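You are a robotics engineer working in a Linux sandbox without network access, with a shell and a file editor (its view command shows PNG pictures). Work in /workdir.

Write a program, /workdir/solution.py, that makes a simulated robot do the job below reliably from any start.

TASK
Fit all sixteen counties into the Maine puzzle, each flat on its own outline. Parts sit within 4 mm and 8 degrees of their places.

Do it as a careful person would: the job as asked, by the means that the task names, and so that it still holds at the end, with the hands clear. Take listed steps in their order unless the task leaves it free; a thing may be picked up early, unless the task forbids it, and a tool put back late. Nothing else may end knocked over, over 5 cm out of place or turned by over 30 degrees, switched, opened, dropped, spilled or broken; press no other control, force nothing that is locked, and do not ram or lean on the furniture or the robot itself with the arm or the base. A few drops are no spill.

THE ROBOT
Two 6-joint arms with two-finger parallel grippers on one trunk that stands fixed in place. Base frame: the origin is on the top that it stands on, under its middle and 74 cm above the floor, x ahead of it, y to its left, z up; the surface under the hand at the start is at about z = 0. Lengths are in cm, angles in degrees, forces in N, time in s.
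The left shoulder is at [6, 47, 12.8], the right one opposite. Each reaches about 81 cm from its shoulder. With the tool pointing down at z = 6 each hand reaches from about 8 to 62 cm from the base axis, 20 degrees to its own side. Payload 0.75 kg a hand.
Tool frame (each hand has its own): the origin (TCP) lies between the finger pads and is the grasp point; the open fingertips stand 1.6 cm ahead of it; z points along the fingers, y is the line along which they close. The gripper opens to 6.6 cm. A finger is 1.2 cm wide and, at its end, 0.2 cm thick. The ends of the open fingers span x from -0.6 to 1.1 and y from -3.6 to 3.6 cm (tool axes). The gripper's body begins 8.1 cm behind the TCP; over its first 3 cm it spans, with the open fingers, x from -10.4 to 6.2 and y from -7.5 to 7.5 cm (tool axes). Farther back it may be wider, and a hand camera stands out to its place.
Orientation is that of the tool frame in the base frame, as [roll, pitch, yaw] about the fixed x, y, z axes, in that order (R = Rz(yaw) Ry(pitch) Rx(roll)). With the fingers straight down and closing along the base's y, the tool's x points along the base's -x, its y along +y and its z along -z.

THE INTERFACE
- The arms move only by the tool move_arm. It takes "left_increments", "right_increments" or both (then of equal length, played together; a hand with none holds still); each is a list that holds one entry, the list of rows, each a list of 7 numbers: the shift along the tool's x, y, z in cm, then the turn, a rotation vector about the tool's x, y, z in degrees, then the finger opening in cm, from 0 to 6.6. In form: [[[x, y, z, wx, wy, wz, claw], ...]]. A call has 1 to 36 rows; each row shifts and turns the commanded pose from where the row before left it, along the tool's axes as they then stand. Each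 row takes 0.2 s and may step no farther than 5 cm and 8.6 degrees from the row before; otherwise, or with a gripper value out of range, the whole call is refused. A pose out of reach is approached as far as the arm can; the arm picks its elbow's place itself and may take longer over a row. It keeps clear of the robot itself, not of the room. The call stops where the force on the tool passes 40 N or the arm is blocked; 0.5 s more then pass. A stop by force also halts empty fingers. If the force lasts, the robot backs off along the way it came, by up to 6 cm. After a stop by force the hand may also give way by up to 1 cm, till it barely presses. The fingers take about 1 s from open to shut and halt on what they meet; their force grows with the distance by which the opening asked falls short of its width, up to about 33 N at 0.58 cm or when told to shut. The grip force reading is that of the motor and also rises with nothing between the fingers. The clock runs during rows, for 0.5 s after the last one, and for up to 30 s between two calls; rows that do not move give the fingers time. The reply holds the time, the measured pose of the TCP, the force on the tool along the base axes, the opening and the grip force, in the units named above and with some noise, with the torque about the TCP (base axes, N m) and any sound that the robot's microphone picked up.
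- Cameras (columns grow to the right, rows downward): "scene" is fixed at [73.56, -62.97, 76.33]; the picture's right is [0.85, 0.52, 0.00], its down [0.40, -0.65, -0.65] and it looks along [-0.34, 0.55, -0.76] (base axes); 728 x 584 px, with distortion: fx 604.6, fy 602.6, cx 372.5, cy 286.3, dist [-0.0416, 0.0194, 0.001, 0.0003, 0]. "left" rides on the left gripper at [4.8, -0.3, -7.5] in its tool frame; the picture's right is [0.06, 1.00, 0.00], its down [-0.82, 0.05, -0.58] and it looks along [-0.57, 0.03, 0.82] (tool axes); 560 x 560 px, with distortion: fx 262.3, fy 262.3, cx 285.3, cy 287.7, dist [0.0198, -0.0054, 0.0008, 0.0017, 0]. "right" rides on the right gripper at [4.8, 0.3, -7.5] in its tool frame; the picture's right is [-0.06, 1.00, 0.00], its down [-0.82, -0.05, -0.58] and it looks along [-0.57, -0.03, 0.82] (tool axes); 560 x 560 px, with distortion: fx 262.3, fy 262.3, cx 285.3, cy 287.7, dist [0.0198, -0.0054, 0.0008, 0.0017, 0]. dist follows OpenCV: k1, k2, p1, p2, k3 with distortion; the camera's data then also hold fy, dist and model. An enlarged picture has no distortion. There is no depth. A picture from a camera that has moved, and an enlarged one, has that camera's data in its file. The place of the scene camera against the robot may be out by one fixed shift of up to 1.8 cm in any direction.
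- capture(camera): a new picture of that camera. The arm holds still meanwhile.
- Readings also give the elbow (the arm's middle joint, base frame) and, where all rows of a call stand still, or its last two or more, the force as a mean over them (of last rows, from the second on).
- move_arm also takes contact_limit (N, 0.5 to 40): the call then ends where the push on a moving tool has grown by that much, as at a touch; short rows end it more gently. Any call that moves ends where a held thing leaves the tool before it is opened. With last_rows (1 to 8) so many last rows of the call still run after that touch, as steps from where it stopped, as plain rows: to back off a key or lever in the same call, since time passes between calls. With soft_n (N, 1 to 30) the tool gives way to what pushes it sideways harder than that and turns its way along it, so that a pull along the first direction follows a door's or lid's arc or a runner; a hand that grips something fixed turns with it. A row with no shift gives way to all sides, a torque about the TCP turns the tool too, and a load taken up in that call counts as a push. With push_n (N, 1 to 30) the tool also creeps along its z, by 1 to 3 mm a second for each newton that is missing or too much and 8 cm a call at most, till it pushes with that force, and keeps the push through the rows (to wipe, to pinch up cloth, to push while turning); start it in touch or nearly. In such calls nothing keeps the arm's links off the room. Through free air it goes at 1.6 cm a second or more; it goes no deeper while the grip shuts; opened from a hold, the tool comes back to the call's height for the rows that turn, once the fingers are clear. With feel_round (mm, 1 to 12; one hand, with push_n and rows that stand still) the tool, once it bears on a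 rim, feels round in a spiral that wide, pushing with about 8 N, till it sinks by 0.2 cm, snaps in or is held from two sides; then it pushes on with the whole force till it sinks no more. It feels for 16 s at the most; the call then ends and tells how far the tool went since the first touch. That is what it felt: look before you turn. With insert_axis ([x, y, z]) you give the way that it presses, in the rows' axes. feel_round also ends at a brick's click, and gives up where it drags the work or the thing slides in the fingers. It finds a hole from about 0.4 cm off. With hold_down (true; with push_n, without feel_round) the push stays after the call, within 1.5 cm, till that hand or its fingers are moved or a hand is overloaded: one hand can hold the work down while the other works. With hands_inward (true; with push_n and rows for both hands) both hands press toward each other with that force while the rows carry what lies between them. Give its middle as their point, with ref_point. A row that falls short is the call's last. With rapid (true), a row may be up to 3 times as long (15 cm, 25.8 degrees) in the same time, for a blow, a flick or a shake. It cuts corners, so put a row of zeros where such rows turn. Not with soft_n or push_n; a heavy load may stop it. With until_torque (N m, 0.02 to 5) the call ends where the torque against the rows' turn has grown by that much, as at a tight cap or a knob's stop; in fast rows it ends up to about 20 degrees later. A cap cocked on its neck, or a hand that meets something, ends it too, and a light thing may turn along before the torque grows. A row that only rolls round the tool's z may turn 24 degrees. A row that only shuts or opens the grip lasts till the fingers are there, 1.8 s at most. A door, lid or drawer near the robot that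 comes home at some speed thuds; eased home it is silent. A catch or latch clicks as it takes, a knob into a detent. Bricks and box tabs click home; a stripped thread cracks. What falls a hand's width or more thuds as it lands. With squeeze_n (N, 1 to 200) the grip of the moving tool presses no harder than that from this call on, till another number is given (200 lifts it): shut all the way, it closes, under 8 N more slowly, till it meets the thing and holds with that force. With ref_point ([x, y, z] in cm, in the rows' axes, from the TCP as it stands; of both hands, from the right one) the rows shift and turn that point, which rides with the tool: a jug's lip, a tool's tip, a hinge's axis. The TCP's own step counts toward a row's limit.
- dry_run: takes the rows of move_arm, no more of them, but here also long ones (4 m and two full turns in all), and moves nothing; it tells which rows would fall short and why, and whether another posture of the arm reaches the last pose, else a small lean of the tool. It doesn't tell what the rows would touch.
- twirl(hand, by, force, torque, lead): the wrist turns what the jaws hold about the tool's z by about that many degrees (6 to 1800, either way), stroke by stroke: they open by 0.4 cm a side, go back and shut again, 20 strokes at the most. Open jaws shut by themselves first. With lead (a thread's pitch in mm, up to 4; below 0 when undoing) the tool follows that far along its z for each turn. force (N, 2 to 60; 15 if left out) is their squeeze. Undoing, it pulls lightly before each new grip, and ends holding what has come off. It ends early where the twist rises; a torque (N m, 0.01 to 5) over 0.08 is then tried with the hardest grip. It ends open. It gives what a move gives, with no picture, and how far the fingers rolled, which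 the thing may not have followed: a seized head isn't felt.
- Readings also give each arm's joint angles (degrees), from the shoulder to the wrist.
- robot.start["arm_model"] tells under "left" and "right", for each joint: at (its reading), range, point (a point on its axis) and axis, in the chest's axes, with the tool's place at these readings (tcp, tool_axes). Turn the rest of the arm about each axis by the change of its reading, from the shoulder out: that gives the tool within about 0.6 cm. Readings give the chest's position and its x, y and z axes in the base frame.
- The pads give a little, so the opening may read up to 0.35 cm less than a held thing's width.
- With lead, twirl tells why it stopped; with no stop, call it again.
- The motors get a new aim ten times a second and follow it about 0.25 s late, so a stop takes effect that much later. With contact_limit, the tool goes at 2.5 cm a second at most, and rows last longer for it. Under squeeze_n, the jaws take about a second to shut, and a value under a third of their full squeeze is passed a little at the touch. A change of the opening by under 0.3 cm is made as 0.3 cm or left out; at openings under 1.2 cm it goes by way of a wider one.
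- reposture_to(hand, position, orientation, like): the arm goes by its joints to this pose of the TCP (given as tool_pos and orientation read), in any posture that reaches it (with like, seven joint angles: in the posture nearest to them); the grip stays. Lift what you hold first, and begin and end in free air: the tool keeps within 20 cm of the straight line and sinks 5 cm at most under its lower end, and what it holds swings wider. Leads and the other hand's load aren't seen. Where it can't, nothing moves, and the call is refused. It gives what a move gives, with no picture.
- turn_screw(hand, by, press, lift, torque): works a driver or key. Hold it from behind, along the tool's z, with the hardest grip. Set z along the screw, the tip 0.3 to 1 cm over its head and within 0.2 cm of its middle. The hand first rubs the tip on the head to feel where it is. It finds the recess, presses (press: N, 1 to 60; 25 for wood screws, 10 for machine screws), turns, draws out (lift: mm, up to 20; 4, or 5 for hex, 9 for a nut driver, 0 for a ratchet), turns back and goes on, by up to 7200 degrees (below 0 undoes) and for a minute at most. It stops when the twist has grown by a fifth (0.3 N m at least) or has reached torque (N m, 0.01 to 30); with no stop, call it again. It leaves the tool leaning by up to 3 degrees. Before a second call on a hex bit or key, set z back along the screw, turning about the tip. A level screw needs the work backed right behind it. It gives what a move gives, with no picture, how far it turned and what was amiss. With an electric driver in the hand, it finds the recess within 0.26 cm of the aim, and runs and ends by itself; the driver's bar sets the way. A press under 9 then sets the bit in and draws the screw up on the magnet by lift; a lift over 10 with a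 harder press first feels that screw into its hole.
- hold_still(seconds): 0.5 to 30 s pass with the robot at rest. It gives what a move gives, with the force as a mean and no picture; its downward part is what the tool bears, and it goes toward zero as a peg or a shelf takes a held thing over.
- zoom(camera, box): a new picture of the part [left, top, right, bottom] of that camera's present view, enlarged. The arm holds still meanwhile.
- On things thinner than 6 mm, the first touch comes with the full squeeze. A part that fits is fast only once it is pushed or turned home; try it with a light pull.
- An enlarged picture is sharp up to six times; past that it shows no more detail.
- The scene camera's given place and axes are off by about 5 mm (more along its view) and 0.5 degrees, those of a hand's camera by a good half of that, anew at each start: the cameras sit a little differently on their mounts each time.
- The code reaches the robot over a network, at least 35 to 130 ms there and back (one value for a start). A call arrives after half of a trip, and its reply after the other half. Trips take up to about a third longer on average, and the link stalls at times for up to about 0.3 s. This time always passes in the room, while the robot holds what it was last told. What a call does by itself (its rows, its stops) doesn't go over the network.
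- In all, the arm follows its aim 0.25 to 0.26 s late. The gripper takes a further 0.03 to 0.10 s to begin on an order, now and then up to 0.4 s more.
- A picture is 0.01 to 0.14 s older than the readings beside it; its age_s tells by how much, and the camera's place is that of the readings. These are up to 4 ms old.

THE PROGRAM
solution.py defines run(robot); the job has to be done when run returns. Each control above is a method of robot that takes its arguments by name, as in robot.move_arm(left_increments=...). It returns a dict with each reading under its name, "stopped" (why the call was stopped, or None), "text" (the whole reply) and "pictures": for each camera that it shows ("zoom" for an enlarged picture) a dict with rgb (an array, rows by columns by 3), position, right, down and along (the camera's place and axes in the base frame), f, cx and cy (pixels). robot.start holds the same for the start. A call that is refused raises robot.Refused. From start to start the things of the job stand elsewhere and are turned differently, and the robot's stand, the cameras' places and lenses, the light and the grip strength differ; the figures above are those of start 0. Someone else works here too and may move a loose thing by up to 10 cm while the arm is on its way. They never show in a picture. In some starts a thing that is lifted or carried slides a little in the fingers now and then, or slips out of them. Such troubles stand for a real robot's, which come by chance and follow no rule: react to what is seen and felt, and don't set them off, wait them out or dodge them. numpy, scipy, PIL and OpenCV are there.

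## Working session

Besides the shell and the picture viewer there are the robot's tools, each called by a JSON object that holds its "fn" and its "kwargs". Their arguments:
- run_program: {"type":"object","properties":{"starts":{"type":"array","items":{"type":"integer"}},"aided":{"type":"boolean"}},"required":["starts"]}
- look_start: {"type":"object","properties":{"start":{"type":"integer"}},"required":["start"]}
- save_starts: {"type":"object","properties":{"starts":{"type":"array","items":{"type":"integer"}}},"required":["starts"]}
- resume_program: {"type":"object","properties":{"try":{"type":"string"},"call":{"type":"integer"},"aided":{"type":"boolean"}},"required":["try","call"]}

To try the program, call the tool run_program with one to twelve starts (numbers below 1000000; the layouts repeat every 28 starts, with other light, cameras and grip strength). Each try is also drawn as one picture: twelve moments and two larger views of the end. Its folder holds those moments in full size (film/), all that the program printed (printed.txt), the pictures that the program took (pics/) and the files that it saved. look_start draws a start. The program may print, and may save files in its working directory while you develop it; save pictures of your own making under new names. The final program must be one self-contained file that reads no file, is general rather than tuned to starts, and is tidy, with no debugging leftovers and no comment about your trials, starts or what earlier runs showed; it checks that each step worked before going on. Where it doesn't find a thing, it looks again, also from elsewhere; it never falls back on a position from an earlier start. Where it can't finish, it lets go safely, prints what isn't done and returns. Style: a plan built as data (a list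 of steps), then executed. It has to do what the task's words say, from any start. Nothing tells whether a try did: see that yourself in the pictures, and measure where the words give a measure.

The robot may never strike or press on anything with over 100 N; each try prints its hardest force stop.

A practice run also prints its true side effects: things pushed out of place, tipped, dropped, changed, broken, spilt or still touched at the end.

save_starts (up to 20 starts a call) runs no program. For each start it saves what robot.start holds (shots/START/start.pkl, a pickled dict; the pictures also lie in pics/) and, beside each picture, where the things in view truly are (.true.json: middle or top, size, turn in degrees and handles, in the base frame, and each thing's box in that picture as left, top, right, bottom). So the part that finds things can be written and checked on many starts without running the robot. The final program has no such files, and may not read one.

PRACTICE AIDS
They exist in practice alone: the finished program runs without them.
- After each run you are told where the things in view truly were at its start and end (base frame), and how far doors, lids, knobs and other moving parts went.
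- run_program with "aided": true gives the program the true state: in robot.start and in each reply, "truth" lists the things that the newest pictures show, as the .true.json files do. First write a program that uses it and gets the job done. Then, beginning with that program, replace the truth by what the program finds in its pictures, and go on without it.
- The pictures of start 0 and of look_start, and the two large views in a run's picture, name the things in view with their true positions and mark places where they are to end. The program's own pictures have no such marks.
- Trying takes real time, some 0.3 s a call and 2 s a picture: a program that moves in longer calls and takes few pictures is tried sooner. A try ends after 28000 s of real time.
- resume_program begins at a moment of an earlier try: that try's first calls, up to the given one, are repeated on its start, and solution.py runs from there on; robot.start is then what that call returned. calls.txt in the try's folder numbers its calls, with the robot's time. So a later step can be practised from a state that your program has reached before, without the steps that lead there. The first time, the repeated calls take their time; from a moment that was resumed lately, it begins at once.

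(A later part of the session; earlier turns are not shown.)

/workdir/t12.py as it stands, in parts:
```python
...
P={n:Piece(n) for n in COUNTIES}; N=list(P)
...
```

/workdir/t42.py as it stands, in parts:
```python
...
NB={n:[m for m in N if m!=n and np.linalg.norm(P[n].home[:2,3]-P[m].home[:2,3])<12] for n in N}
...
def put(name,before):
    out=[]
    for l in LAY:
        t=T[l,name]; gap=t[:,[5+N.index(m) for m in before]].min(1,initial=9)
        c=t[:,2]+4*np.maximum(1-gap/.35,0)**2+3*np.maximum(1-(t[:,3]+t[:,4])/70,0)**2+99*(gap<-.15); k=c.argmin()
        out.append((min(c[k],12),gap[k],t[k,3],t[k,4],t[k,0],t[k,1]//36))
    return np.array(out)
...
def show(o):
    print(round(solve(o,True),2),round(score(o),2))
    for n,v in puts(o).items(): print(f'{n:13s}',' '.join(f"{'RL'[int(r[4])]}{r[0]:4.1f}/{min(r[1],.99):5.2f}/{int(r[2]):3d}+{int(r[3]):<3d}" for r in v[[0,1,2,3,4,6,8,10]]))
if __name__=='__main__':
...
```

```bash
cd /workdir && cat > t49.py <<'E'
from t42 import *
for n in N:
    v=put(n,tuple(sorted(NB[n]))); print(f'{n:13s}',' '.join(f"{'RL'[int(r[4])]}{r[0]:4.1f}/{min(r[1],.99):5.2f}" for r in v))
print({n:P[n].home[:2,3].round(1) for n in N})
E
python t49.py; grep -h "flat" runs/025_*/log.txt | awk '$5<0.65{print $3}' | sort | uniq -c; for r in runs/025_*; do echo $r $(grep "flat" $r/log.txt | awk '$5<0.65' | wc -l); done
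```

```text
Aroostook     L 0.5/ 0.68 L 0.4/ 0.68 L 0.4/ 0.71 R 0.7/ 0.46 L 0.4/ 0.71 L 0.4/ 0.68 L 0.4/ 0.70 L 0.4/ 0.70 L 0.4/ 0.68 R 0.4/ 0.42 L 0.3/ 0.68
Piscataquis   L 0.9/ 0.96 L 0.6/ 0.99 L 0.6/ 0.99 R 0.8/ 0.66 L 0.6/ 0.99 L 0.5/ 0.99 L 0.7/ 0.79 L 0.6/ 0.79 R 0.5/ 0.99 R 0.4/ 0.99 L 0.4/ 0.94
Somerset      R 0.9/ 0.73 L 0.9/ 0.99 L 0.9/ 0.99 R 0.7/ 0.88 L 0.9/ 0.99 L 0.8/ 0.99 R 0.7/ 0.95 R 0.7/ 0.67 R 0.5/ 0.67 R 0.4/ 0.95 R 0.4/ 0.82
Penobscot     L 0.9/ 0.82 L 0.6/ 0.70 L 0.6/ 0.70 R 1.2/ 0.41 L 0.6/ 0.70 L 0.5/ 0.69 L 0.6/ 0.69 L 0.5/ 0.69 L 0.5/ 0.79 R 0.6/ 0.43 L 0.4/ 0.66
Washington    L 0.8/ 0.85 L 0.5/ 0.99 L 0.6/ 0.99 L 1.0/ 0.85 L 0.5/ 0.99 L 0.4/ 0.65 L 0.5/ 0.65 L 0.5/ 0.65 L 0.4/ 0.99 L 0.5/ 0.99 L 0.4/ 0.99
Hancock       L 1.2/ 0.46 L 0.8/ 0.72 L 0.8/ 0.72 L 1.5/ 0.64 L 0.8/ 0.72 L 0.6/ 0.45 L 0.8/ 0.46 L 0.7/ 0.60 L 0.6/ 0.49 L 0.8/ 0.54 L 0.4/ 0.42
Waldo         L 1.7/ 0.87 L 1.2/ 0.84 L 1.2/ 0.84 R 1.6/ 0.34 L 1.2/ 0.84 L 0.9/ 0.84 L 1.2/ 0.77 L 1.0/ 0.77 L 0.9/ 0.77 R 0.8/ 0.46 L 0.6/ 0.80
Knox          L 2.4/ 0.57 L 1.4/ 0.54 L 1.5/ 0.54 L 2.6/ 0.56 L 1.4/ 0.54 L 1.0/ 0.62 L 1.3/ 0.54 L 1.2/ 0.62 L 1.4/ 0.36 L 1.7/ 0.57 L 0.7/ 0.58
Lincoln       R 4.7/ 0.10 L 5.2/ 0.08 L 5.2/ 0.08 R 4.2/ 0.10 L 5.1/ 0.08 L 2.0/ 0.22 R 4.2/ 0.10 L 2.7/ 0.22 R 1.6/ 0.31 R 0.9/ 0.36 R 0.9/ 0.36
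Sagadahoc     R 2.8/ 0.27 L 3.0/ 0.21 L 3.1/ 0.21 R 1.8/ 0.55 L 3.0/ 0.21 L 1.7/ 0.46 R 1.7/ 0.39 R 1.5/ 0.41 R 1.1/ 0.50 R 0.8/ 0.52 R 0.8/ 0.44
Kennebec      R 1.8/ 0.90 L 1.5/ 0.84 L 1.5/ 0.84 R 1.3/ 0.95 L 1.5/ 0.84 L 1.2/ 0.84 R 1.3/ 0.89 R 1.2/ 0.89 R 0.9/ 0.88 R 0.6/ 0.48 R 0.6/ 0.68
Androscoggin  R 1.8/ 0.66 L 2.1/ 0.46 L 2.1/ 0.46 R 1.3/ 0.48 L 2.1/ 0.46 L 1.6/ 0.36 R 1.1/ 0.53 R 1.1/ 0.72 R 0.8/ 0.72 R 0.5/ 0.69 R 0.5/ 0.63
Cumberland    R 2.3/ 0.35 R 3.3/ 0.41 R 3.0/ 0.41 R 1.6/ 0.35 R 2.8/ 0.42 L 2.6/ 0.29 R 1.4/ 0.45 R 1.4/ 0.58 R 0.9/ 0.46 R 0.7/ 0.47 R 0.7/ 0.42
York          R 2.4/ 0.73 R 3.2/ 0.74 R 3.0/ 0.73 R 1.8/ 0.71 R 2.7/ 0.73 R 2.6/ 0.73 R 1.4/ 0.69 R 1.7/ 0.41 R 0.9/ 0.64 R 0.7/ 0.56 R 0.7/ 0.44
Oxford        R 1.3/ 0.53 R 1.8/ 0.83 R 1.6/ 0.96 R 0.9/ 0.98 R 1.5/ 0.96 R 1.4/ 0.96 R 0.8/ 0.98 R 0.8/ 0.62 R 0.5/ 0.95 R 0.4/ 0.67 R 0.4/ 0.62
Franklin      R 1.1/ 0.85 L 1.5/ 0.99 R 1.4/ 0.96 R 0.8/ 0.92 R 1.3/ 0.96 L 1.2/ 0.99 R 0.8/ 0.74 R 0.7/ 0.74 R 0.5/ 0.95 R 0.4/ 0.74 R 0.4/ 0.95
{'Aroostook': array([1.9, 9.6]), 'Piscataquis': array([-1.5,  4.1]), 'Somerset': array([-4.8,  1.9]), 'Penobscot': array([1.9, 1.1]), 'Washington': array([ 7.2, -1.4]), 'Hancock': array([ 4. , -4.1]), 'Waldo': array([-0.1, -5. ]), 'Knox': array([ 0.7, -8.1]), 'Lincoln': array([-1.5, -8.8]), 'Sagadahoc': array([-3.8, -9.8]), 'Kennebec': array([-3.6, -5.7]), 'Androscoggin': array([-6.2, -7. ]), 'Cumberland': array([ -6.7, -10.4]), 'York': array([ -8.8, -12.4]), 'Oxford': array([-9.2, -5.2]), 'Franklin': array([-7.1, -1.9])}
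      4 Aroostook
     15 Hancock
     16 Knox
     92 Oxford
      3 Sagadahoc
      5 Somerset
     20 Waldo
      2 Washington
      5 York
runs/025_start1001 18
runs/025_start1003 141
runs/025_start1005 2
runs/025_start1008 0
runs/025_start26 1
```

```bash
cd /workdir && wc -l src/* && cat src/p2_vision*
```

```text
  218 src/p1_model.py
  341 src/p2_vision.py
  345 src/p3_arm.py
   67 src/p4_plan.py
  268 src/p5_place.py
  259 src/p6_job.py
 1498 total


# ------------------------------------------------------------------------------------------------ vision

# The range of hue and the range of saturation of each paint.
PAINTS = {"pink": (-42, 8, 0.13, 0.7), "red": (-9, 12, 0.40, 1.1), "orange": (11, 33, 0.40, 1.1),
          "yellow": (38, 66, 0.38, 1.1), "green": (95, 158, 0.20, 1.1), "teal": (158, 188, 0.28, 1.1),
          "purple": (235, 320, 0.13, 1.1), "blue": (165, 228, 0.08, 1.1), "wood": (20, 43, 0.15, 0.75)}
WHITE = 350
FINE = (0.18, 0.12, 0.08)
EDGE_PITCH = 0.12


def ramp(value, width):
    return np.clip(value / width + 0.5, 0, 1)


def toned(rgb, gains):
    """The colours times the gains, which count less toward white."""
    return np.float32(WHITE * gains * rgb / (WHITE + (gains - 1) * rgb))


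def paint_likeness(rgb, colour, faded=False):
    """How surely each pixel shows that paint, from 0 to 1; faded also takes in what glare makes of it."""
    low, high, pale, strong = PAINTS[colour]
    hsv = cv2.cvtColor(np.float32(rgb).reshape(-1, 1, 3), cv2.COLOR_RGB2HSV).reshape(np.shape(rgb))
    hue_margin = (high - low) / 2 + 6 * faded - np.abs(wrapped(hsv[..., 0] - (high + low) / 2))
    saturation_margin = np.minimum(hsv[..., 1] - pale * (0.45 if faded else 1), strong - hsv[..., 1])
    return ramp(hue_margin, 4) * ramp(saturation_margin, 0.06) * ramp(hsv[..., 2] - (90 if colour == "blue" else 25), 20)


def painted(colour):
    """A likeness that takes in every face with that paint."""
    return lambda rgb, deep: paint_likeness(rgb, colour)


def same_face(colour):
    """A likeness that keeps to one face with that paint; brightness counts less than tint."""
    def likeness(rgb, deep):
        glare = 20 + 0.3 * deep.max(-1, keepdims=True)
        ratio = np.log((rgb + glare) / (deep + glare))
        brightness = ratio.mean(-1)
        tint = np.linalg.norm(ratio - brightness[..., None], axis=-1)
        possible = (paint_likeness(deep, colour, faded=True) > 0.3) | (deep.min(-1) > 215)
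        return possible / (1 + (brightness / 0.25) ** 2 + (tint / 0.12) ** 2)

    return likeness


class View:
    """An undistorted picture and the pose of its camera (x right, y down, z along the view)."""

    def __init__(self, picture, camera_pose, gains):
        self.image = toned(picture["rgb"], gains)
        self.focal, self.centre = picture["f"], np.array([picture["cx"], picture["cy"]])
        self.pose = camera_pose
        self.size = np.array(self.image.shape[1::-1])
        self.hidden = np.zeros(self.image.shape[:2], np.uint8)

    @property
    def eye(self):
        return self.pose[:3, 3]

    def project(self, points):
        local = (points - self.eye) @ self.pose[:3, :3]
        return self.focal * local[..., :2] / np.maximum(local[..., 2:], 0.5) + self.centre

    def scale(self, point):
        """Pixels to a centimetre at that point."""
        return self.focal / max((point - self.eye) @ self.pose[:3, 2], 5.0)

    def colours(self, pixels):
        return cv2.remap(self.image, np.float32(pixels), None, cv2.INTER_LINEAR, borderMode=cv2.BORDER_REPLICATE)

    def shows(self, pixels):
        return cv2.remap(self.hidden, np.float32(pixels), None, cv2.INTER_NEAREST, borderValue=1) == 0

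    def without(self, solids=(), plates=()):
        """This view less what the convex solids and the flat polygons cover."""
        view = copy.copy(self)
        view.hidden = self.hidden.copy()
        for shapes, outline_of in ((solids, cv2.convexHull), (plates, np.asarray)):
            for corners in shapes:
                corners = corners[(corners - self.eye) @ self.pose[:3, 2] > 0.5]
                if len(corners) > 2:
                    cv2.fillPoly(view.hidden, [outline_of(np.int32(np.round(self.project(corners))))], 1)
        return view

    def without_pieces(self, placed, margin):
        """This view less what the pieces cover, each given with its pose."""
        return self.without([knob_solid(T, margin) for _, T in placed],
                            [apply(T, at_height(grown(piece.outline, margin), z))
                             for piece, T in placed for z in (0, THICKNESS / 2, THICKNESS)])


def grid_points(low, high, pitch, z):
    x, y = np.meshgrid(np.arange(low[0], high[0], pitch), np.arange(low[1], high[1], pitch))
    return np.dstack([x, y, np.full_like(x, z, float)])


def knob_solid(T, margin=0.08):
    ring = np.array([rot("z", angle)[:2, 0] for angle in range(0, 360, 45)]) * (KNOB_RADIUS + margin)
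    return apply(T, np.vstack([at_height(ring, THICKNESS), at_height(ring, KNOB_TOP + margin)]))


def match_edges(view, T, points, directions, reach, likeness):
    """Seeks each edge point of the thing at T within reach of where the picture should show it.

    The thing lies to the left of the directions, and likeness tells its colour from what is beside it, given the
    colour a little way inside; without a likeness the edge is a printed line. Returns the points that were found,
    their pixels, the edge's normals there, and how many points were in view.
    """
    world = apply(T, points)
    pixels = view.project(world)
    if len(points) == 0 or not view.shows(pixels[None]).any():
        return np.zeros((0, 3)), np.zeros((0, 2)), np.zeros((0, 2)), 0
    seen = view.shows(pixels[None])[0]
    points, directions, world, pixels = points[seen], directions[seen], world[seen], pixels[seen]
    along = unit(view.project(world + 0.01 * directions @ T[:3, :3].T) - pixels)
    normals = np.c_[-along[:, 1], along[:, 0]]
    scale = view.scale(np.median(world, 0))
    span = max(2.5, reach * scale)
    pitch = max(0.5, span / 14)
    count = int(span / pitch) + 7
    offsets = np.arange(-count, count + 1) * pitch
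    scan = pixels[:, None] + offsets[:, None] * normals[:, None]
    profile = np.mean([view.colours(scan + side * along[:, None]) for side in (-1.5, 0, 1.5)], 0)
    inner, outer = np.roll(profile, 5, 1), np.roll(profile, -5, 1)
    if likeness:
        sharpness = np.linalg.norm(gaussian_filter1d(profile, 1.5, axis=1, order=1), axis=2)
        deep = np.median(profile[:, :5], 1)[:, None]
        past_a_line = view.colours(scan + max(4.5, 0.2 * scale) * normals[:, None])
        inside, outside = likeness(inner, deep), np.maximum(likeness(outer, deep), likeness(past_a_line, deep))
        contrast = np.clip(inside - outside, 0, 1) * (inside > 0.35)
        score = np.minimum(sharpness / 6, 1 + sharpness / 60) * contrast
    else:
        brightness = profile[..., :2].mean(2)
        sharpness = gaussian_filter1d(brightness, 2.0, axis=1, order=2) / (brightness.max(1, keepdims=True) + 10)
        on_wood = np.minimum(inner[..., 0] - inner[..., 2], outer[..., 0] - outer[..., 2]) > 8
        score = sharpness * 60 * on_wood
    peak = (sharpness >= np.roll(sharpness, 1, 1)) & (sharpness > np.roll(sharpness, -1, 1))
    open_view = view.shows(scan)
    open_view &= np.roll(open_view, 4, 1) & np.roll(open_view, -4, 1)
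    score = score * (peak & open_view & (np.abs(offsets) <= span)) / (1 + 0.5 * (offsets / span) ** 2)
    best = np.clip(score.argmax(1), 1, len(offsets) - 2)
    row = np.arange(len(best))
    before, at, after = (sharpness[row, best + k] for k in (-1, 0, 1))
    offset = offsets[best] + 0.5 * pitch * np.clip((before - after) / (before - 2 * at + after - 1e-9), -1, 1)
    found = score[row, best] > 0.15
    return points[found], (pixels + offset[:, None] * normals)[found], normals[found], int(open_view[:, count].sum())


class Fit:
    """Moves a pose until the edges of a thing lie on those in the pictures.

    The spread (three angles, three lengths) tells how far the pose may stray from the guess, about and along the
    axes of the pivot, which is given in the thing's own coordinates. share is the part of the edges in view that
    were met, count their number.
    """

    def __init__(self, edges, views, guess, spread, reaches, pivot=np.eye(4)):
        start = moving = guess @ pivot
        back = inverse(pivot)
        prior = np.diag(1 / np.square(spread))
        for reach in reaches:
            matches = [(view, *found) for view in views for found in edges(view, moving @ back, reach)]
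            tolerance = max(0.015, reach / 5)
            for _ in range(3):
                slopes, misses, pixel = self.linearise(matches, moving, back)
                spreads = np.maximum(tolerance, 0.4 * pixel)
                weights = 0.2 / (spreads ** 2 + misses ** 2)
                self.information = slopes.T @ (slopes * weights[:, None])
                pull = slopes.T @ (weights * misses) + prior @ step_between(start, moving)
                moving = stepped(moving, -np.linalg.solve(self.information + prior, pull))
        self.pose = moving @ back
        self.count = int((np.abs(misses) < np.maximum(0.045, 1.2 * pixel)).sum())
        self.in_view = sum(match[-1] for match in matches)
        self.share = self.count / max(1, self.in_view)

    def good(self, share, count):
        return self.share > share and self.count >= count

    @staticmethod
    def linearise(matches, moving, back):
        """Each edge point's miss in cm, its slopes against a step of the pose, and the size of a pixel there."""
        slopes, misses, pixel = [np.zeros((0, 6))], [np.zeros(0)], [np.zeros(0)]
        for view, points, pixels, normals, _ in matches:
            points = apply(back, points)
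            relative = inverse(view.pose) @ moving
            seen = apply(relative, points)
            depth = np.maximum(seen[:, 2], 0.5)
            ray = seen[:, :2] / depth[:, None]
            gradient = np.c_[normals, -(normals * ray).sum(1)] @ relative[:3, :3]
            slopes.append(np.c_[np.radians(np.cross(points, gradient)), gradient])
            misses.append(((ray - (pixels - view.centre) / view.focal) * normals).sum(1) * depth)
            pixel.append(depth / view.focal)
        return np.vstack(slopes), np.concatenate(misses), np.concatenate(pixel)


def raised(samples, z):
    return at_height(samples[0], z), at_height(samples[1], 0)


RIM_EDGE = raised(sample_outline(RIM[::-1], 0.3, 0.15), FRAME_TOP)
OUTER_EDGE = raised(sample_outline(FRAME, 0.5, 0.3), FRAME_TOP)
PRINTED_LINES = raised(sample_segments(CORNERS[BORDERS[:, 0]], CORNERS[BORDERS[:, 1]], 0.3, 0.15), FLOOR)
BOARD = grid_points(-MAT_HALF + 2, MAT_HALF - 2, 1.0, 0).reshape(-1, 3)
MAT_SPOTS = BOARD[signed_distance(FRAME, BOARD) > 3] + MAT_TOP * UP


def frame_edges(view, T, reach):
    """The edge finder for the frame.

    The light can wipe out the printed lines and the top edge of a side that faces the camera, so these are sought
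    only close by and count only where they are found.
    """
    points, directions = OUTER_EDGE
    facing = (np.cross(directions, UP) * (apply(inverse(T), view.eye) - points)).sum(1) > 0
    blue = painted("blue") if reach > 0.5 else same_face("blue")
    found = [match_edges(view, T, *edge, reach, blue) for edge in (RIM_EDGE, (points[~facing], directions[~facing]))]
    if reach <= 0.2:
        for edge, likeness in ((PRINTED_LINES, None), ((points[facing], directions[facing]), blue)):
            *matches, _ = match_edges(view, T, *edge, reach, likeness)
            found.append((*matches, len(matches[0])))
    return found


def locate_camera(views, frame, spread, reaches, edges=frame_edges):
    """Finds the pose of the camera that took the views, by the frame that they show."""
    fit = Fit(edges, views, frame, spread, reaches, pivot=inverse(frame) @ views[0].pose)
    fit.pose = frame @ inverse(fit.pose) @ views[0].pose
    return fit


def spot_frame(view, low, high):
    """The frame's rough pose within that rectangle, by its pattern of blue and wood on grey, and a score."""
    pitch, half = 0.5, 23
    pixels = view.project(grid_points(np.subtract(low, half), np.add(high, half), pitch, FRAME_TOP))
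    level = np.log(view.colours(pixels) + 20)
    features = np.dstack([level[..., 2] - level[..., 0], 0.5 * level[..., 1]])
    cells = grid_points((-half, -half), (half + 0.1, half + 0.1), pitch, 0)
    pattern = np.zeros(cells.shape[:2] + (2,), np.float32)
    pattern[signed_distance(FRAME, cells) < 0] = 0.25, 0.25
    pattern[signed_distance(RIM, cells) < 0] = -0.3, 0.25
    counted = np.float32((np.abs(cells[..., 0]) < 16) & (np.abs(cells[..., 1]) < 16.5))
    best = -1.0, None
    for yaw in range(0, 360, 3):
        turn = cv2.getRotationMatrix2D((half / pitch, half / pitch), -yaw, 1)
        template, mask = (cv2.warpAffine(layer, turn, counted.shape, flags=cv2.INTER_NEAREST)
                          for layer in (pattern, counted))
        scores = np.nan_to_num(cv2.matchTemplate(features, template, cv2.TM_CCOEFF_NORMED, mask=mask), posinf=0)
        _, score, _, place = cv2.minMaxLoc(scores)
        if score > best[0]:
            best = score, flat_pose(*(np.add(low, pitch * np.array(place))), 0, yaw)
    return best[1], best[0]


def piece_edges(piece):
    """The edge finder for the top of a piece."""
    edge = raised(sample_outline(piece.outline, EDGE_PITCH, 0.1), THICKNESS)

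    def edges(view, T, reach):
        view = view.without([knob_solid(T, 0.08 + reach / 3)])
        return [match_edges(view, T, *edge, reach, same_face(piece.colour))]

    return edges


def puzzle_edges(pieces, frame):
    """The edge finder for the frame together with the pieces that lie in it."""
    def edges(view, T, reach):
        placed = [(piece, T @ inverse(frame) @ piece.pose) for piece in pieces]
        found = frame_edges(view.without_pieces(placed, 0.1 + reach / 2), T, reach)
        view = view.without([knob_solid(place, 0.08 + reach / 3) for _, place in placed])
        for piece, place in placed:
            for points, *rest in piece_edges(piece)(view, place, reach):
                found.append((apply(inverse(T) @ place, points), *rest))
        return found

    return edges


def spot_piece(view, piece, low, high, z, pitch, count, turned=180):
    """The likeliest poses of the piece in that rectangle at height z, by the run of the edges and the paint within.

    They lie apart, or are turned against each other by more than turned.
    """
    pitch = max(pitch, piece.radius / 28)
    cells = grid_points(low, high, pitch / 2, z + THICKNESS)
    pixels = view.project(cells)
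    rgb, shown = (cv2.blur(np.float32(layer), (2, 2))[::2, ::2] for layer in (view.colours(pixels), view.shows(pixels)))
    across, along = (cv2.Sobel(np.log(rgb + 40), -1, *axis) / 4 for axis in ((1, 0), (0, 1)))
    weight = cv2.erode(shown, np.ones((3, 3))) / ((across ** 2 + along ** 2).sum(2) + 0.08 ** 2)
    paint = (paint_likeness(rgb, piece.colour) + paint_likeness(rgb, piece.colour, faded=True)) / 2
    evidence = np.dstack([(along ** 2 - across ** 2).sum(2) * weight, -2 * (across * along).sum(2) * weight, paint * shown])
    half = int(piece.radius / pitch) + 2
    points, directions = sample_outline(piece.outline, pitch / 2, 0.1)
    inner = sample_outline(grown(piece.outline, -0.3), pitch / 2, 0.1)[0]
    found = []
    for yaw in np.linspace(0, 360, 3 * half, endpoint=False):
        turn = rot("z", yaw)[:2, :2]
        template = np.zeros((2 * half + 1, 2 * half + 1, 3), np.float32)
        run = 2 * (np.arctan2(directions[:, 1], directions[:, 0]) + np.radians(yaw))
        for layer, (places, values) in enumerate([(points, np.cos(run)), (points, np.sin(run)), (inner, 0.5)]):
            columns, rows = np.int32(np.round(places @ turn.T / pitch)).T + half
            np.add.at(template[..., layer], (rows, columns), values / len(places))
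        scores = cv2.matchTemplate(np.float32(evidence), template, cv2.TM_CCORR)
        for _ in range(count):
            _, score, _, (column, row) = cv2.minMaxLoc(scores)
            found.append((score, flat_pose(*cells[2 * (row + half), 2 * (column + half), :2], z, yaw)))
            cv2.circle(scores, (column, row), int(2 / pitch), 0, -1)
    distinct = []
    for score, T in sorted(found, key=lambda item: -item[0]):
        if score > 0.35 and len(distinct) < count and all(
                np.linalg.norm(T[:2, 3] - other[:2, 3]) > 2 or abs(wrapped(yaw_of(T) - yaw_of(other))) > turned
                for other in distinct):
            distinct.append(T)
    return distinct


def recognise(view, piece, planes):
    """The best fit of the piece to what lies on one of these planes near its origin, or None."""
    margin, fits = np.full(2, piece.radius + 3), []
    for plane in planes:
        local = copy.copy(view)
        local.pose = inverse(plane) @ view.pose
        doubt = 5 + tilt_of(plane) / 3
        fits += [Fit(piece_edges(piece), [view], plane @ guess, (doubt, doubt, 10, 1, 1, 0.3), reaches + FINE)
                 for guess in spot_piece(local, piece, -margin, margin, 0, 0.08, 4, 15)
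                 for reaches in ((0.5, 0.35, 0.25), (0.2,))]
    return max(fits, key=lambda fit: (fit.share + 0.2 * knob_seen(view, piece, fit.pose)) * (fit.count > 20), default=None)


def knob_seen(view, piece, T):
    """How much of where the knob should be shows bare wood that stands out from the piece's face."""
    knob = view.project(apply(T, box((-0.3, 0, 0.3), (-0.3, 0, 0.3), np.linspace(1.0, KNOB_TOP - 0.2, 6))))[None]
    face = view.project(apply(T, at_height(sample_outline(grown(piece.outline, -0.3), 0.2, 0)[0], THICKNESS)))[None]
    knob, face = view.colours(knob)[view.shows(knob)], view.colours(face)[view.without([knob_solid(T)]).shows(face)]
    if len(knob) == 0 or len(face) == 0:
        return 0.0
    return np.mean(paint_likeness(knob, "wood") * (same_face(piece.colour)(knob, np.median(face, 0)[None]) < 0.6))
```

```bash
cd /workdir && cat src/p3_arm* && cat src/p4_plan*
```

```text
# -------------------------------------------------------------------------------------------------- arms

UPPER_ARM, FOREARM, HAND = 30.59, 30.0, 20.0
ELBOW_KINK = 11.31
WRIST_TO_TOOL = rot("y", 90)
POINTING_DOWN = rot("y", 180)
JOINT_LOW = np.array([-165, -98, ELBOW_KINK + 9, -160, 8, -166])
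JOINT_HIGH = np.array([76, 66, 172, 160, 121, 166])
JOINT_JITTER = np.array([0.07, 0.10, 0.12, 0.06, 0.06, 0.06])
# How far off the model may be: joint zeros, the arm's foot (turn, shift), the camera on its mount (turn, shift).
MODEL_SPREAD = np.array([4.0] * 6 + [1.0] * 3 + [1.5] * 3 + [0.4] * 3 + [0.3] * 3)
WIDE_OPEN, EMPTY_WIDTH = 6.6, 0.45
SAFE_HEIGHT = FLOOR + KNOB_TOP + 1.0


def finger_solids(opening):
    solids = []
    for side in (-1, 1):
        inner = side * opening / 2
        solids.append(np.vstack([box((-0.55, 0.75), (inner, inner + side * 0.25), [1.75]),
                                 box((-2.3, 2.3), (inner, inner + side * 2.7), [-4.5]),
                                 box((-2.3, 2.3), (inner, inner + side * 2.7), [-8.0])]))
    return solids


BODY_SOLIDS = [box((-2.4, 2.4), (-7.5, 7.5), (-7.6, -11)), box((-4, 4), (-4.5, 4.5), (-8, -20)),
               np.vstack([box([4.0], (-1.3, 1.3), (-6.9, -10)), box([5.7], (-1.3, 1.3), [-6.8]),
                          box([6.9], (-1.3, 1.3), (-8.5, -10))]),
               np.vstack([box([-2], (-3, 3), (-9, -15)), box([-10.4], (-3, 3), (-10.5, -15)), box([-7], (-3, 3), [-8.1])])]


def jacobian(pose_at, q):
    now = pose_at(q)
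    return np.array([step_between(now, pose_at(q + 0.01 * row)) / 0.01 for row in np.eye(6)]).T


def picture_pose(picture):
    u, _, v = np.linalg.svd(np.array([picture["right"], picture["down"], picture["along"]]).T)
    return pose(u @ v, picture["position"])


class Camera:
    """Takes undistorted pictures of the whole view or of a part of it."""

    def __init__(self, robot, name):
        self.robot, self.name = robot, name
        picture = robot.start["pictures"][name]
        self.focal, self.centre = picture["f"], np.array([picture["cx"], picture["cy"]])
        self.size = np.array(picture["rgb"].shape[1::-1])
        self.gains = np.ones(3)
        self.pose = picture_pose(picture)

    def pixels(self, points):
        local = apply(inverse(self.pose), points)
        return self.focal * local[..., :2] / np.maximum(local[..., 2:], 0.5) + self.centre

    def look(self, points=None):
        """A view of everything, or an enlarged one that holds the points, with at most 45 pixels to a centimetre."""
        middle, half = self.size / 2, self.size / 2
        if points is not None:
            most = np.clip(45 * np.linalg.norm(points.mean(0) - self.pose[:3, 3]) / self.focal, 1, 6)
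            pixels = np.clip(self.pixels(points), 0, self.size)
            half = half * np.clip((1.1 * np.ptp(pixels, axis=0) / self.size).max(), 1 / most, 1)
            middle = np.clip((pixels.min(0) + pixels.max(0)) / 2, half, self.size - half)
        corners = [int(round(value)) for value in (*(middle - half), *(middle + half))]
        return View(self.robot.zoom(camera=self.name, box=corners)["pictures"]["zoom"], self.pose, self.gains)

    def balance(self, view, T=np.eye(4)):
        """Sets the colour gains so that the mat, which lies at T, comes out grey; tells whether it is in view."""
        pixels = view.project(apply(T, MAT_SPOTS))[None]
        colours = view.colours(pixels)[view.shows(pixels)] + 1
        if len(colours) < 50:
            return False
        odds = colours / np.maximum(WHITE - colours, 1)
        darker = colours.max(1) <= np.percentile(colours.max(1), 70)
        self.gains = self.gains * np.median((odds[:, 1:2] / odds)[darker], 0)
        return True


class Arm:
    """One arm: its kinematic model, corrected by what its camera sees, and moves that allow for friction."""

    def __init__(self, robot, hand):
        self.robot, self.hand = robot, hand
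        self.side = 1 if hand == "right" else -1
        self.shoulder = np.array([6.0, -47.0 * self.side, 12.8])
        self.camera = Camera(robot, hand)
        self.mount = inverse(self.read_pose(robot.start)) @ self.camera.pose
        self.base = np.eye(4)
        self.errors = np.zeros(18)
        self.foot = np.eye(4)
        self.sightings = []
        self.order = WIDE_OPEN
        self.take(robot.start)
        self.aim, self.aim_known = self.joints.copy(), False
        self.bias, self.usual_bias = np.zeros(6), np.zeros(6)
        self.load, self.held, self.taken_at = None, np.eye(4), None

    # The model.

    def read_pose(self, reply):
        angles = reply[self.hand + "_orientation"]
        return pose(Rotation.from_euler("xyz", angles, degrees=True).as_matrix(), reply[self.hand + "_tool_pos"])

    def take(self, reply):
        """Merges the readings of the joints and of the tool's pose."""
        q = np.delete(reply[self.hand + "_joint angles"], 2)
        weights = 1 / np.array([0.03] * 3 + [0.008] * 3)
        slopes = jacobian(lambda joints: self.links(joints)[2], q) * weights[:, None]
        miss = step_between(self.links(q)[2], self.read_pose(reply)) * weights
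        self.joints = q + np.linalg.solve(slopes.T @ slopes + np.eye(6) / 0.04 ** 2, slopes.T @ miss)
        self.width = reply[self.hand + "_width"]
        self.refresh()

    def refresh(self):
        self.foot = self.footing(self.errors)
        self.camera.pose = self.camera_at(self.joints, self.errors)

    def links(self, q):
        """The elbow, the wrist and the tool's pose in the robot's frame, by the uncorrected model."""
        waist = rot("z", self.side * q[0])
        forearm = waist @ rot("y", q[1] + q[2] - 90)
        elbow = self.shoulder + UPPER_ARM * (waist @ rot("y", q[1] + ELBOW_KINK - 90))[:, 0]
        wrist = elbow + FOREARM * forearm[:, 0]
        axes = forearm @ rot("x", self.side * q[3]) @ rot("y", q[4]) @ rot("x", self.side * q[5]) @ WRIST_TO_TOOL
        return elbow, wrist, pose(axes, wrist + HAND * axes[:, 2])

    def solve(self, T):
        wrist = T[:3, 3] - HAND * T[:3, 2] - self.shoulder
        span = np.linalg.norm(wrist)
        if not 2 < span < UPPER_ARM + FOREARM:
            return None
        waist, rise = np.degrees([np.arctan2(wrist[1], wrist[0]), np.arcsin(wrist[2] / span)])
        upper, lower = (np.degrees(np.arccos((a * a + span * span - b * b) / (2 * a * span)))
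                        for a, b in ((UPPER_ARM, FOREARM), (FOREARM, UPPER_ARM)))
        m = (rot("z", waist) @ rot("y", lower - rise)).T @ T[:3, :3] @ WRIST_TO_TOOL.T
        twist, bend, roll = np.degrees([np.arctan2(m[1, 0], -m[2, 0]), np.arccos(np.clip(m[0, 0], -1, 1)),
                                        np.arctan2(m[0, 1], m[0, 2])])
        return np.array([self.side * waist, 90 - ELBOW_KINK - rise - upper, ELBOW_KINK + upper + lower,
                         self.side * twist, bend, self.side * roll])

    def footing(self, errors):
        return stepped(self.base @ pose(position=self.shoulder), errors[6:12]) @ pose(position=-self.shoulder)

    def camera_at(self, q, errors):
        return stepped(self.footing(errors) @ self.links(q + errors[:6])[2] @ self.mount, errors[12:])

    def tool_at(self, q):
        return self.foot @ self.links(q + self.errors[:6])[2]

    @property
    def tool(self):
        return self.tool_at(self.joints)

    @property
    def root(self):
        return apply(self.foot, self.shoulder)

    def joints_for(self, T, slack=0.0):
        """The joint readings at which the tool truly stands at T, or None if it cannot."""
        q = self.solve(inverse(self.foot) @ T)
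        if q is not None:
            q = q - self.errors[:6]
            if np.all(q > JOINT_LOW - slack) and np.all(q < JOINT_HIGH + slack):
                return q
        return None

    def joints_to_bring(self, target):
        """The joint readings at which the load, or else the knob between the fingers, is at the target."""
        q = self.joints_for(target @ inverse(self.held), 3.0)
        if q is None:
            raise Setback("out of reach")
        return q

    def leaning(self, position, lean, roll, aside=0.0):
        """A tool pose that points away from the shoulder by lean and is rolled about its own axis."""
        outward = np.asarray(position) - self.root
        heading = np.degrees(np.arctan2(outward[1], outward[0])) + aside
        return pose(rot("z", heading) @ rot("y", -lean) @ POINTING_DOWN @ rot("z", roll), position)

    def solids(self, margin=0.1):
        """Convex solids that hold the gripper and the arm."""
        elbow, wrist, _ = self.links(self.joints + self.errors[:6])
        foot = self.shoulder * [1, 1, 0]
        chain = apply(self.foot, [foot, self.shoulder, elbow, wrist])
        pad = box((-1, 1), (-1, 1), (-1, 1))
        parts = [apply(self.tool, (solid[:, None] + margin * pad).reshape(-1, 3))
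                 for solid in finger_solids(self.width) + BODY_SOLIDS]
        return parts + [np.vstack([a + 4.5 * pad, b + 4.5 * pad]) for a, b in zip(chain, chain[1:])]

    def learn(self, fit):
        """Adds a camera pose that was found on the frame, and fits the model to all of them."""
        spread = np.linalg.inv(fit.information + 1e-3 * np.eye(6)) + np.diag([0.03 ** 2] * 3 + [0.012 ** 2] * 3)
        self.sightings.append((self.joints.copy(), fit.pose, np.linalg.cholesky(np.linalg.inv(spread)).T))

        def misses(errors):
            return np.concatenate([weight @ step_between(seen, self.camera_at(q, errors))
                                   for q, seen, weight in self.sightings] + [errors / MODEL_SPREAD])

        self.errors = least_squares(misses, self.errors, x_scale=MODEL_SPREAD).x
        self.refresh()

    # Moves.

    def leverage(self, q):
        """How far out the weight hangs from the shoulder and from the elbow, in arm's lengths."""
        elbow, wrist, tool = self.links(q)
        weight = 0.35 * elbow + 0.65 * (wrist + 6 * tool[:3, 2])
        outward = rot("z", self.side * q[0])[:, 0]
        return (weight - self.shoulder) @ outward / 50, (weight - elbow) @ outward / 25

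    def sag(self, q):
        shoulder, elbow = self.leverage(q)
        return np.array([0, -1.4 * shoulder, -0.45 * elbow, 0, 0, 0])

    def friction(self, q):
        return np.array([0.36, 0.25 + 0.75 * max(self.leverage(q)[0], 0.2), 0.36, 0.14, 0.16, 0.3])

    def send(self, aims, stride=3.5):
        """Takes the commanded joints through these values."""
        rows, before, last = [], self.links(self.aim)[2], self.aim
        for aim in aims:
            for count in itertools.count(1):
                poses = [before] + [self.links(q)[2] for q in np.linspace(last, aim, count + 1)[1:]]
                steps = np.array([step_between(a, b) for a, b in zip(poses, poses[1:])])
                if (np.linalg.norm(steps[:, :3], axis=1).max() < 8.0
                        and np.linalg.norm(steps[:, 3:], axis=1).max() < stride):
                    break
            rows += [[*map(float, step[3:]), *map(float, step[:3]), self.order] for step in steps]
            before, last = poses[-1], aim
        rows.append([0.0] * 6 + [self.order])
        for first in range(0, len(rows), 36):
            reply = self.robot.move_arm(**{self.hand + "_increments": [rows[first:first + 36]]})
            self.take(reply)
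            trouble = reply["stopped"]
            if self.load:
                self.load.pose = self.tool @ self.held
                if self.width < EMPTY_WIDTH:
                    self.load.found, self.load, trouble = False, None, "the piece slipped out"
            if trouble:
                self.aim, self.aim_known, self.bias = self.joints.copy(), False, self.usual_bias.copy()
                raise Setback(trouble)
        self.aim = last

    def drive(self, path, stride=3.5, free=True):
        """Takes the joints through these readings, leading each by its friction; one that stays is left slack.

        What else the joints lag by is learnt from moves in free air. That changes as the command travels.
        """
        before, aims = self.joints, []
        for q in path:
            aims.append(q + self.sag(q) + self.friction(q) * np.sign(q - before))
            way, before = np.sign(q - before), q
        change = step_between(self.links(self.aim)[2], self.links(aims[-1] + self.bias)[2])
        travel = np.linalg.norm(change[3:]) + 0.5 * np.linalg.norm(change[:3])
        self.bias = self.usual_bias + np.exp(-travel / 1.5) * (self.bias - self.usual_bias)
        start = self.joints
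        self.send([aim + self.bias for aim in aims], stride)
        if free:
            lead, band = self.aim - self.joints - self.sag(self.joints), self.friction(self.joints)
            sliding = (way * (self.joints - start) > 0.07) | (np.abs(self.joints - start) > 2)
            stuck = np.where(way * (path[-1] - self.joints) > 0, lead - 0.85 * way * band,
                             np.clip(self.bias, lead - band, lead + band))
            self.bias = np.where(sliding & (way != 0), lead - way * band, stuck)
            if np.abs(self.bias).max() > 5:
                note('BIAS', self.bias, self.joints)  #D
                self.aim_known, self.bias = False, self.usual_bias.copy()
            self.usual_bias += 0.1 * np.clip(self.bias - self.usual_bias, -1, 1) * sliding

    def reposture(self, q):
        """Goes to these joint readings by an absolute order, after which the commanded pose is known."""
        T = self.links(q)[2]
        angles = Rotation.from_matrix(T[:3, :3]).as_euler("xyz", degrees=True)
        self.take(self.robot.reposture_to(hand=self.hand, position=T[:3, 3].tolist(), orientation=angles.tolist(),
                                          like=np.insert(q, 2, 0).tolist()))
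        self.aim, self.aim_known, self.bias = q, True, self.usual_bias.copy()

    def lowest(self, q):
        """The height of the lowest point of the gripper and its load at these joint readings."""
        points = finger_solids(self.order) + BODY_SOLIDS
        if self.load:
            points.append(apply(self.held, at_height(self.load.outline, 0)))
        return apply(self.tool_at(q), np.vstack(points))[:, 2].min()

    def clear(self, q, height=SAFE_HEIGHT):
        """These joint readings, changed if need be so that the gripper and its load are above that height."""
        rise = height - self.lowest(q)
        if rise <= 0:
            return q
        straight = self.joints_for(lifted(self.tool_at(q), rise), 3.0)
        if straight is not None and straight[2] > JOINT_LOW[2] + 6 and np.abs(straight - q).max() < 4 * rise + 2:
            return straight
        reach = np.linalg.norm((self.tool_at(q)[:3, 3] - self.root)[:2])
        return q - np.eye(6)[1] * np.degrees(rise / max(reach, 15))

    def rise(self, height=SAFE_HEIGHT):
        if self.lowest(self.joints) < height - 0.3:
            self.drive([self.clear(self.joints, height)], 1.5)

    def travel(self, q):
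        """Rises clear of the knobs and goes across, to these joint readings or to above them."""
        if not self.aim_known:
            self.rise(SAFE_HEIGHT + 1.5)
            self.reposture(self.joints + self.sag(self.joints))
        start, end = self.clear(self.joints), self.clear(q)
        path = [self.clear(joints) for joints in np.linspace(start, end, 2 + int(np.abs(end - start).max() / 12))]
        self.drive(path[0 if self.lowest(self.joints) < SAFE_HEIGHT else 1:], 4.0)

    def error(self, target):
        """The step that takes the load, or else the knob between the fingers, to the target."""
        return step_between(self.tool @ self.held, target)

    def move(self, target, stride=3.5, free=True):
        self.drive([self.joints_to_bring(target)], stride, free)

    def nudge(self, target, tolerance, free=True):
        """One step toward the target, by the joints that bring it nearest.

        Each joint that has to move adds some jitter, so those that are not needed stay put.
        """
        wanted = self.error(target) / tolerance
        slopes = jacobian(lambda q: self.tool_at(q) @ self.held, self.joints) / np.array(tolerance)[:, None]
        options = []
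        for chosen in itertools.product((False, True), repeat=6):
            used = slopes * chosen
            change = np.linalg.solve(used.T @ used + 0.05 * np.eye(6), used.T @ wanted) * chosen
            cost = np.sum((used @ change - wanted) ** 2) + np.sum((used * JOINT_JITTER) ** 2)
            options.append((cost if any(chosen) else np.inf, tuple(change)))
        self.drive([self.joints + min(options)[1]], 0.5, free)

    def settle(self, target, tolerance, tries, level=True):
        """Nudges until the error lies within the tolerance. A tilt takes all joints, so it is put right first."""
        if level and np.any(np.abs(self.error(target)[:2]) > tolerance[:2]):
            self.move(target, 0.5)
        for _ in range(tries):
            note('   e', self.error(target))  #D
            if np.all(np.abs(self.error(target)[2:]) < tolerance[2:]):
                break
            self.nudge(target, tolerance)

    def grip(self, opening):
        self.order = opening
        self.send([])


# ---------------------------------------------------------------------------------------------- planning

PICK_OPENING, TIGHT_OPENING = 3.0, 1.9
HOVER = 0.1


def room(outline, others, shifts):
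    """How far the outline, in the frame's coordinates, keeps from the rim and the others at each shift."""
    moved = outline + shifts[:, None]
    gaps = [-signed_distance(RIM, moved).max(1), signed_distance(outline, RIM - shifts[:, None]).min(1)]
    for other in others:
        gaps += [signed_distance(other, moved).min(1), signed_distance(outline, other - shifts[:, None]).min(1)]
    return np.min(gaps, 0)


def way_in(piece, others):
    """Where to lower the piece between the others so that it can slide on to its goal, and the room it has there."""
    outline = piece.footprint(piece.goal)
    others = [other for other in others if signed_distance(outline, other).min() < 2]
    shifts = np.vstack([grid_points((-size, -size), (1.01 * size, 1.01 * size), size / 10, 0).reshape(-1, 3)[:, :2]
                        for size in (0.25, 1.0)])
    rooms = room(outline, others, shifts)
    least = min(0.02, room(outline, others, np.zeros((1, 2)))[0]) - 0.02
    best = next(k for k in np.argsort(0.06 * np.linalg.norm(shifts, axis=1) - np.minimum(rooms, 0.28))
                if room(outline, others, np.linspace((0, 0), shifts[k], 10)).min() >= least)
    return shifted(piece.goal, [*shifts[best], 0]), rooms[best]


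def grasp_pose(heading, lean):
    """The tool's pose, in a piece's coordinates, with the knob between the fingertips."""
    axes = rot("z", heading) @ rot("y", -lean) @ POINTING_DOWN
    past_knob = (0.9 - 0.65 * abs(np.sin(np.radians(lean)))) / np.cos(np.radians(lean))
    return pose(axes, 2.0 * UP - axes @ [0.1, 0, 1.75 - past_knob])


GRASPS = [grasp_pose(heading, lean) for lean in (-55, -48, -42, -35, -28, -20, -10, 0, 10, 20, 28, 35, 42, 48, 55)
          for heading in range(0, 360, 10)]


@functools.lru_cache
def gripper_faces(opening):
    return [np.unique(ConvexHull(solid).equations.round(4), axis=0)
            for solid in [np.vstack(finger_solids(opening))] + BODY_SOLIDS]


def gripper_gap(tool, opening, balls):
    """How far the gripper keeps from these balls (x, y, z, radius)."""
    local = apply(inverse(tool), balls[:, :3])
    return min(((local @ faces[:, :3].T + faces[:, 3]).max(1) - balls[:, 3]).min() for faces in gripper_faces(opening))


def grasp_cost(arm, tool, opening, balls, eye):
    """How awkward it is for the arm to work at that pose; infinite where it cannot."""
    q = arm.joints_for(tool)
    if q is None or arm.joints_for(lifted(tool, 1.5)) is None:
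        return np.inf
    gap = gripper_gap(tool, opening, balls)
    if gap < -0.15 or apply(tool, np.vstack(BODY_SOLIDS))[:, 2].min() < 2.6:
        return np.inf
    limits = np.minimum(q - JOINT_LOW, JOINT_HIGH - q)
    camera_slant = tilt_of(tool @ pose(rot("y", 155)))
    in_the_way = unit(eye - tool[:3, 3]) @ -tool[:3, 2] > 0.8
    return ((35 / (q[2] - ELBOW_KINK)) ** 2 + (18 / q[4]) ** 2 + np.sum(np.maximum(1 - limits / 8, 0) ** 2) * 2
            + (tilt_of(tool @ pose(POINTING_DOWN)) / 35) ** 2 + (camera_slant / 55) ** 4
            + 4 * max(1 - gap / 0.35, 0) ** 2 + 0.3 * in_the_way)
```

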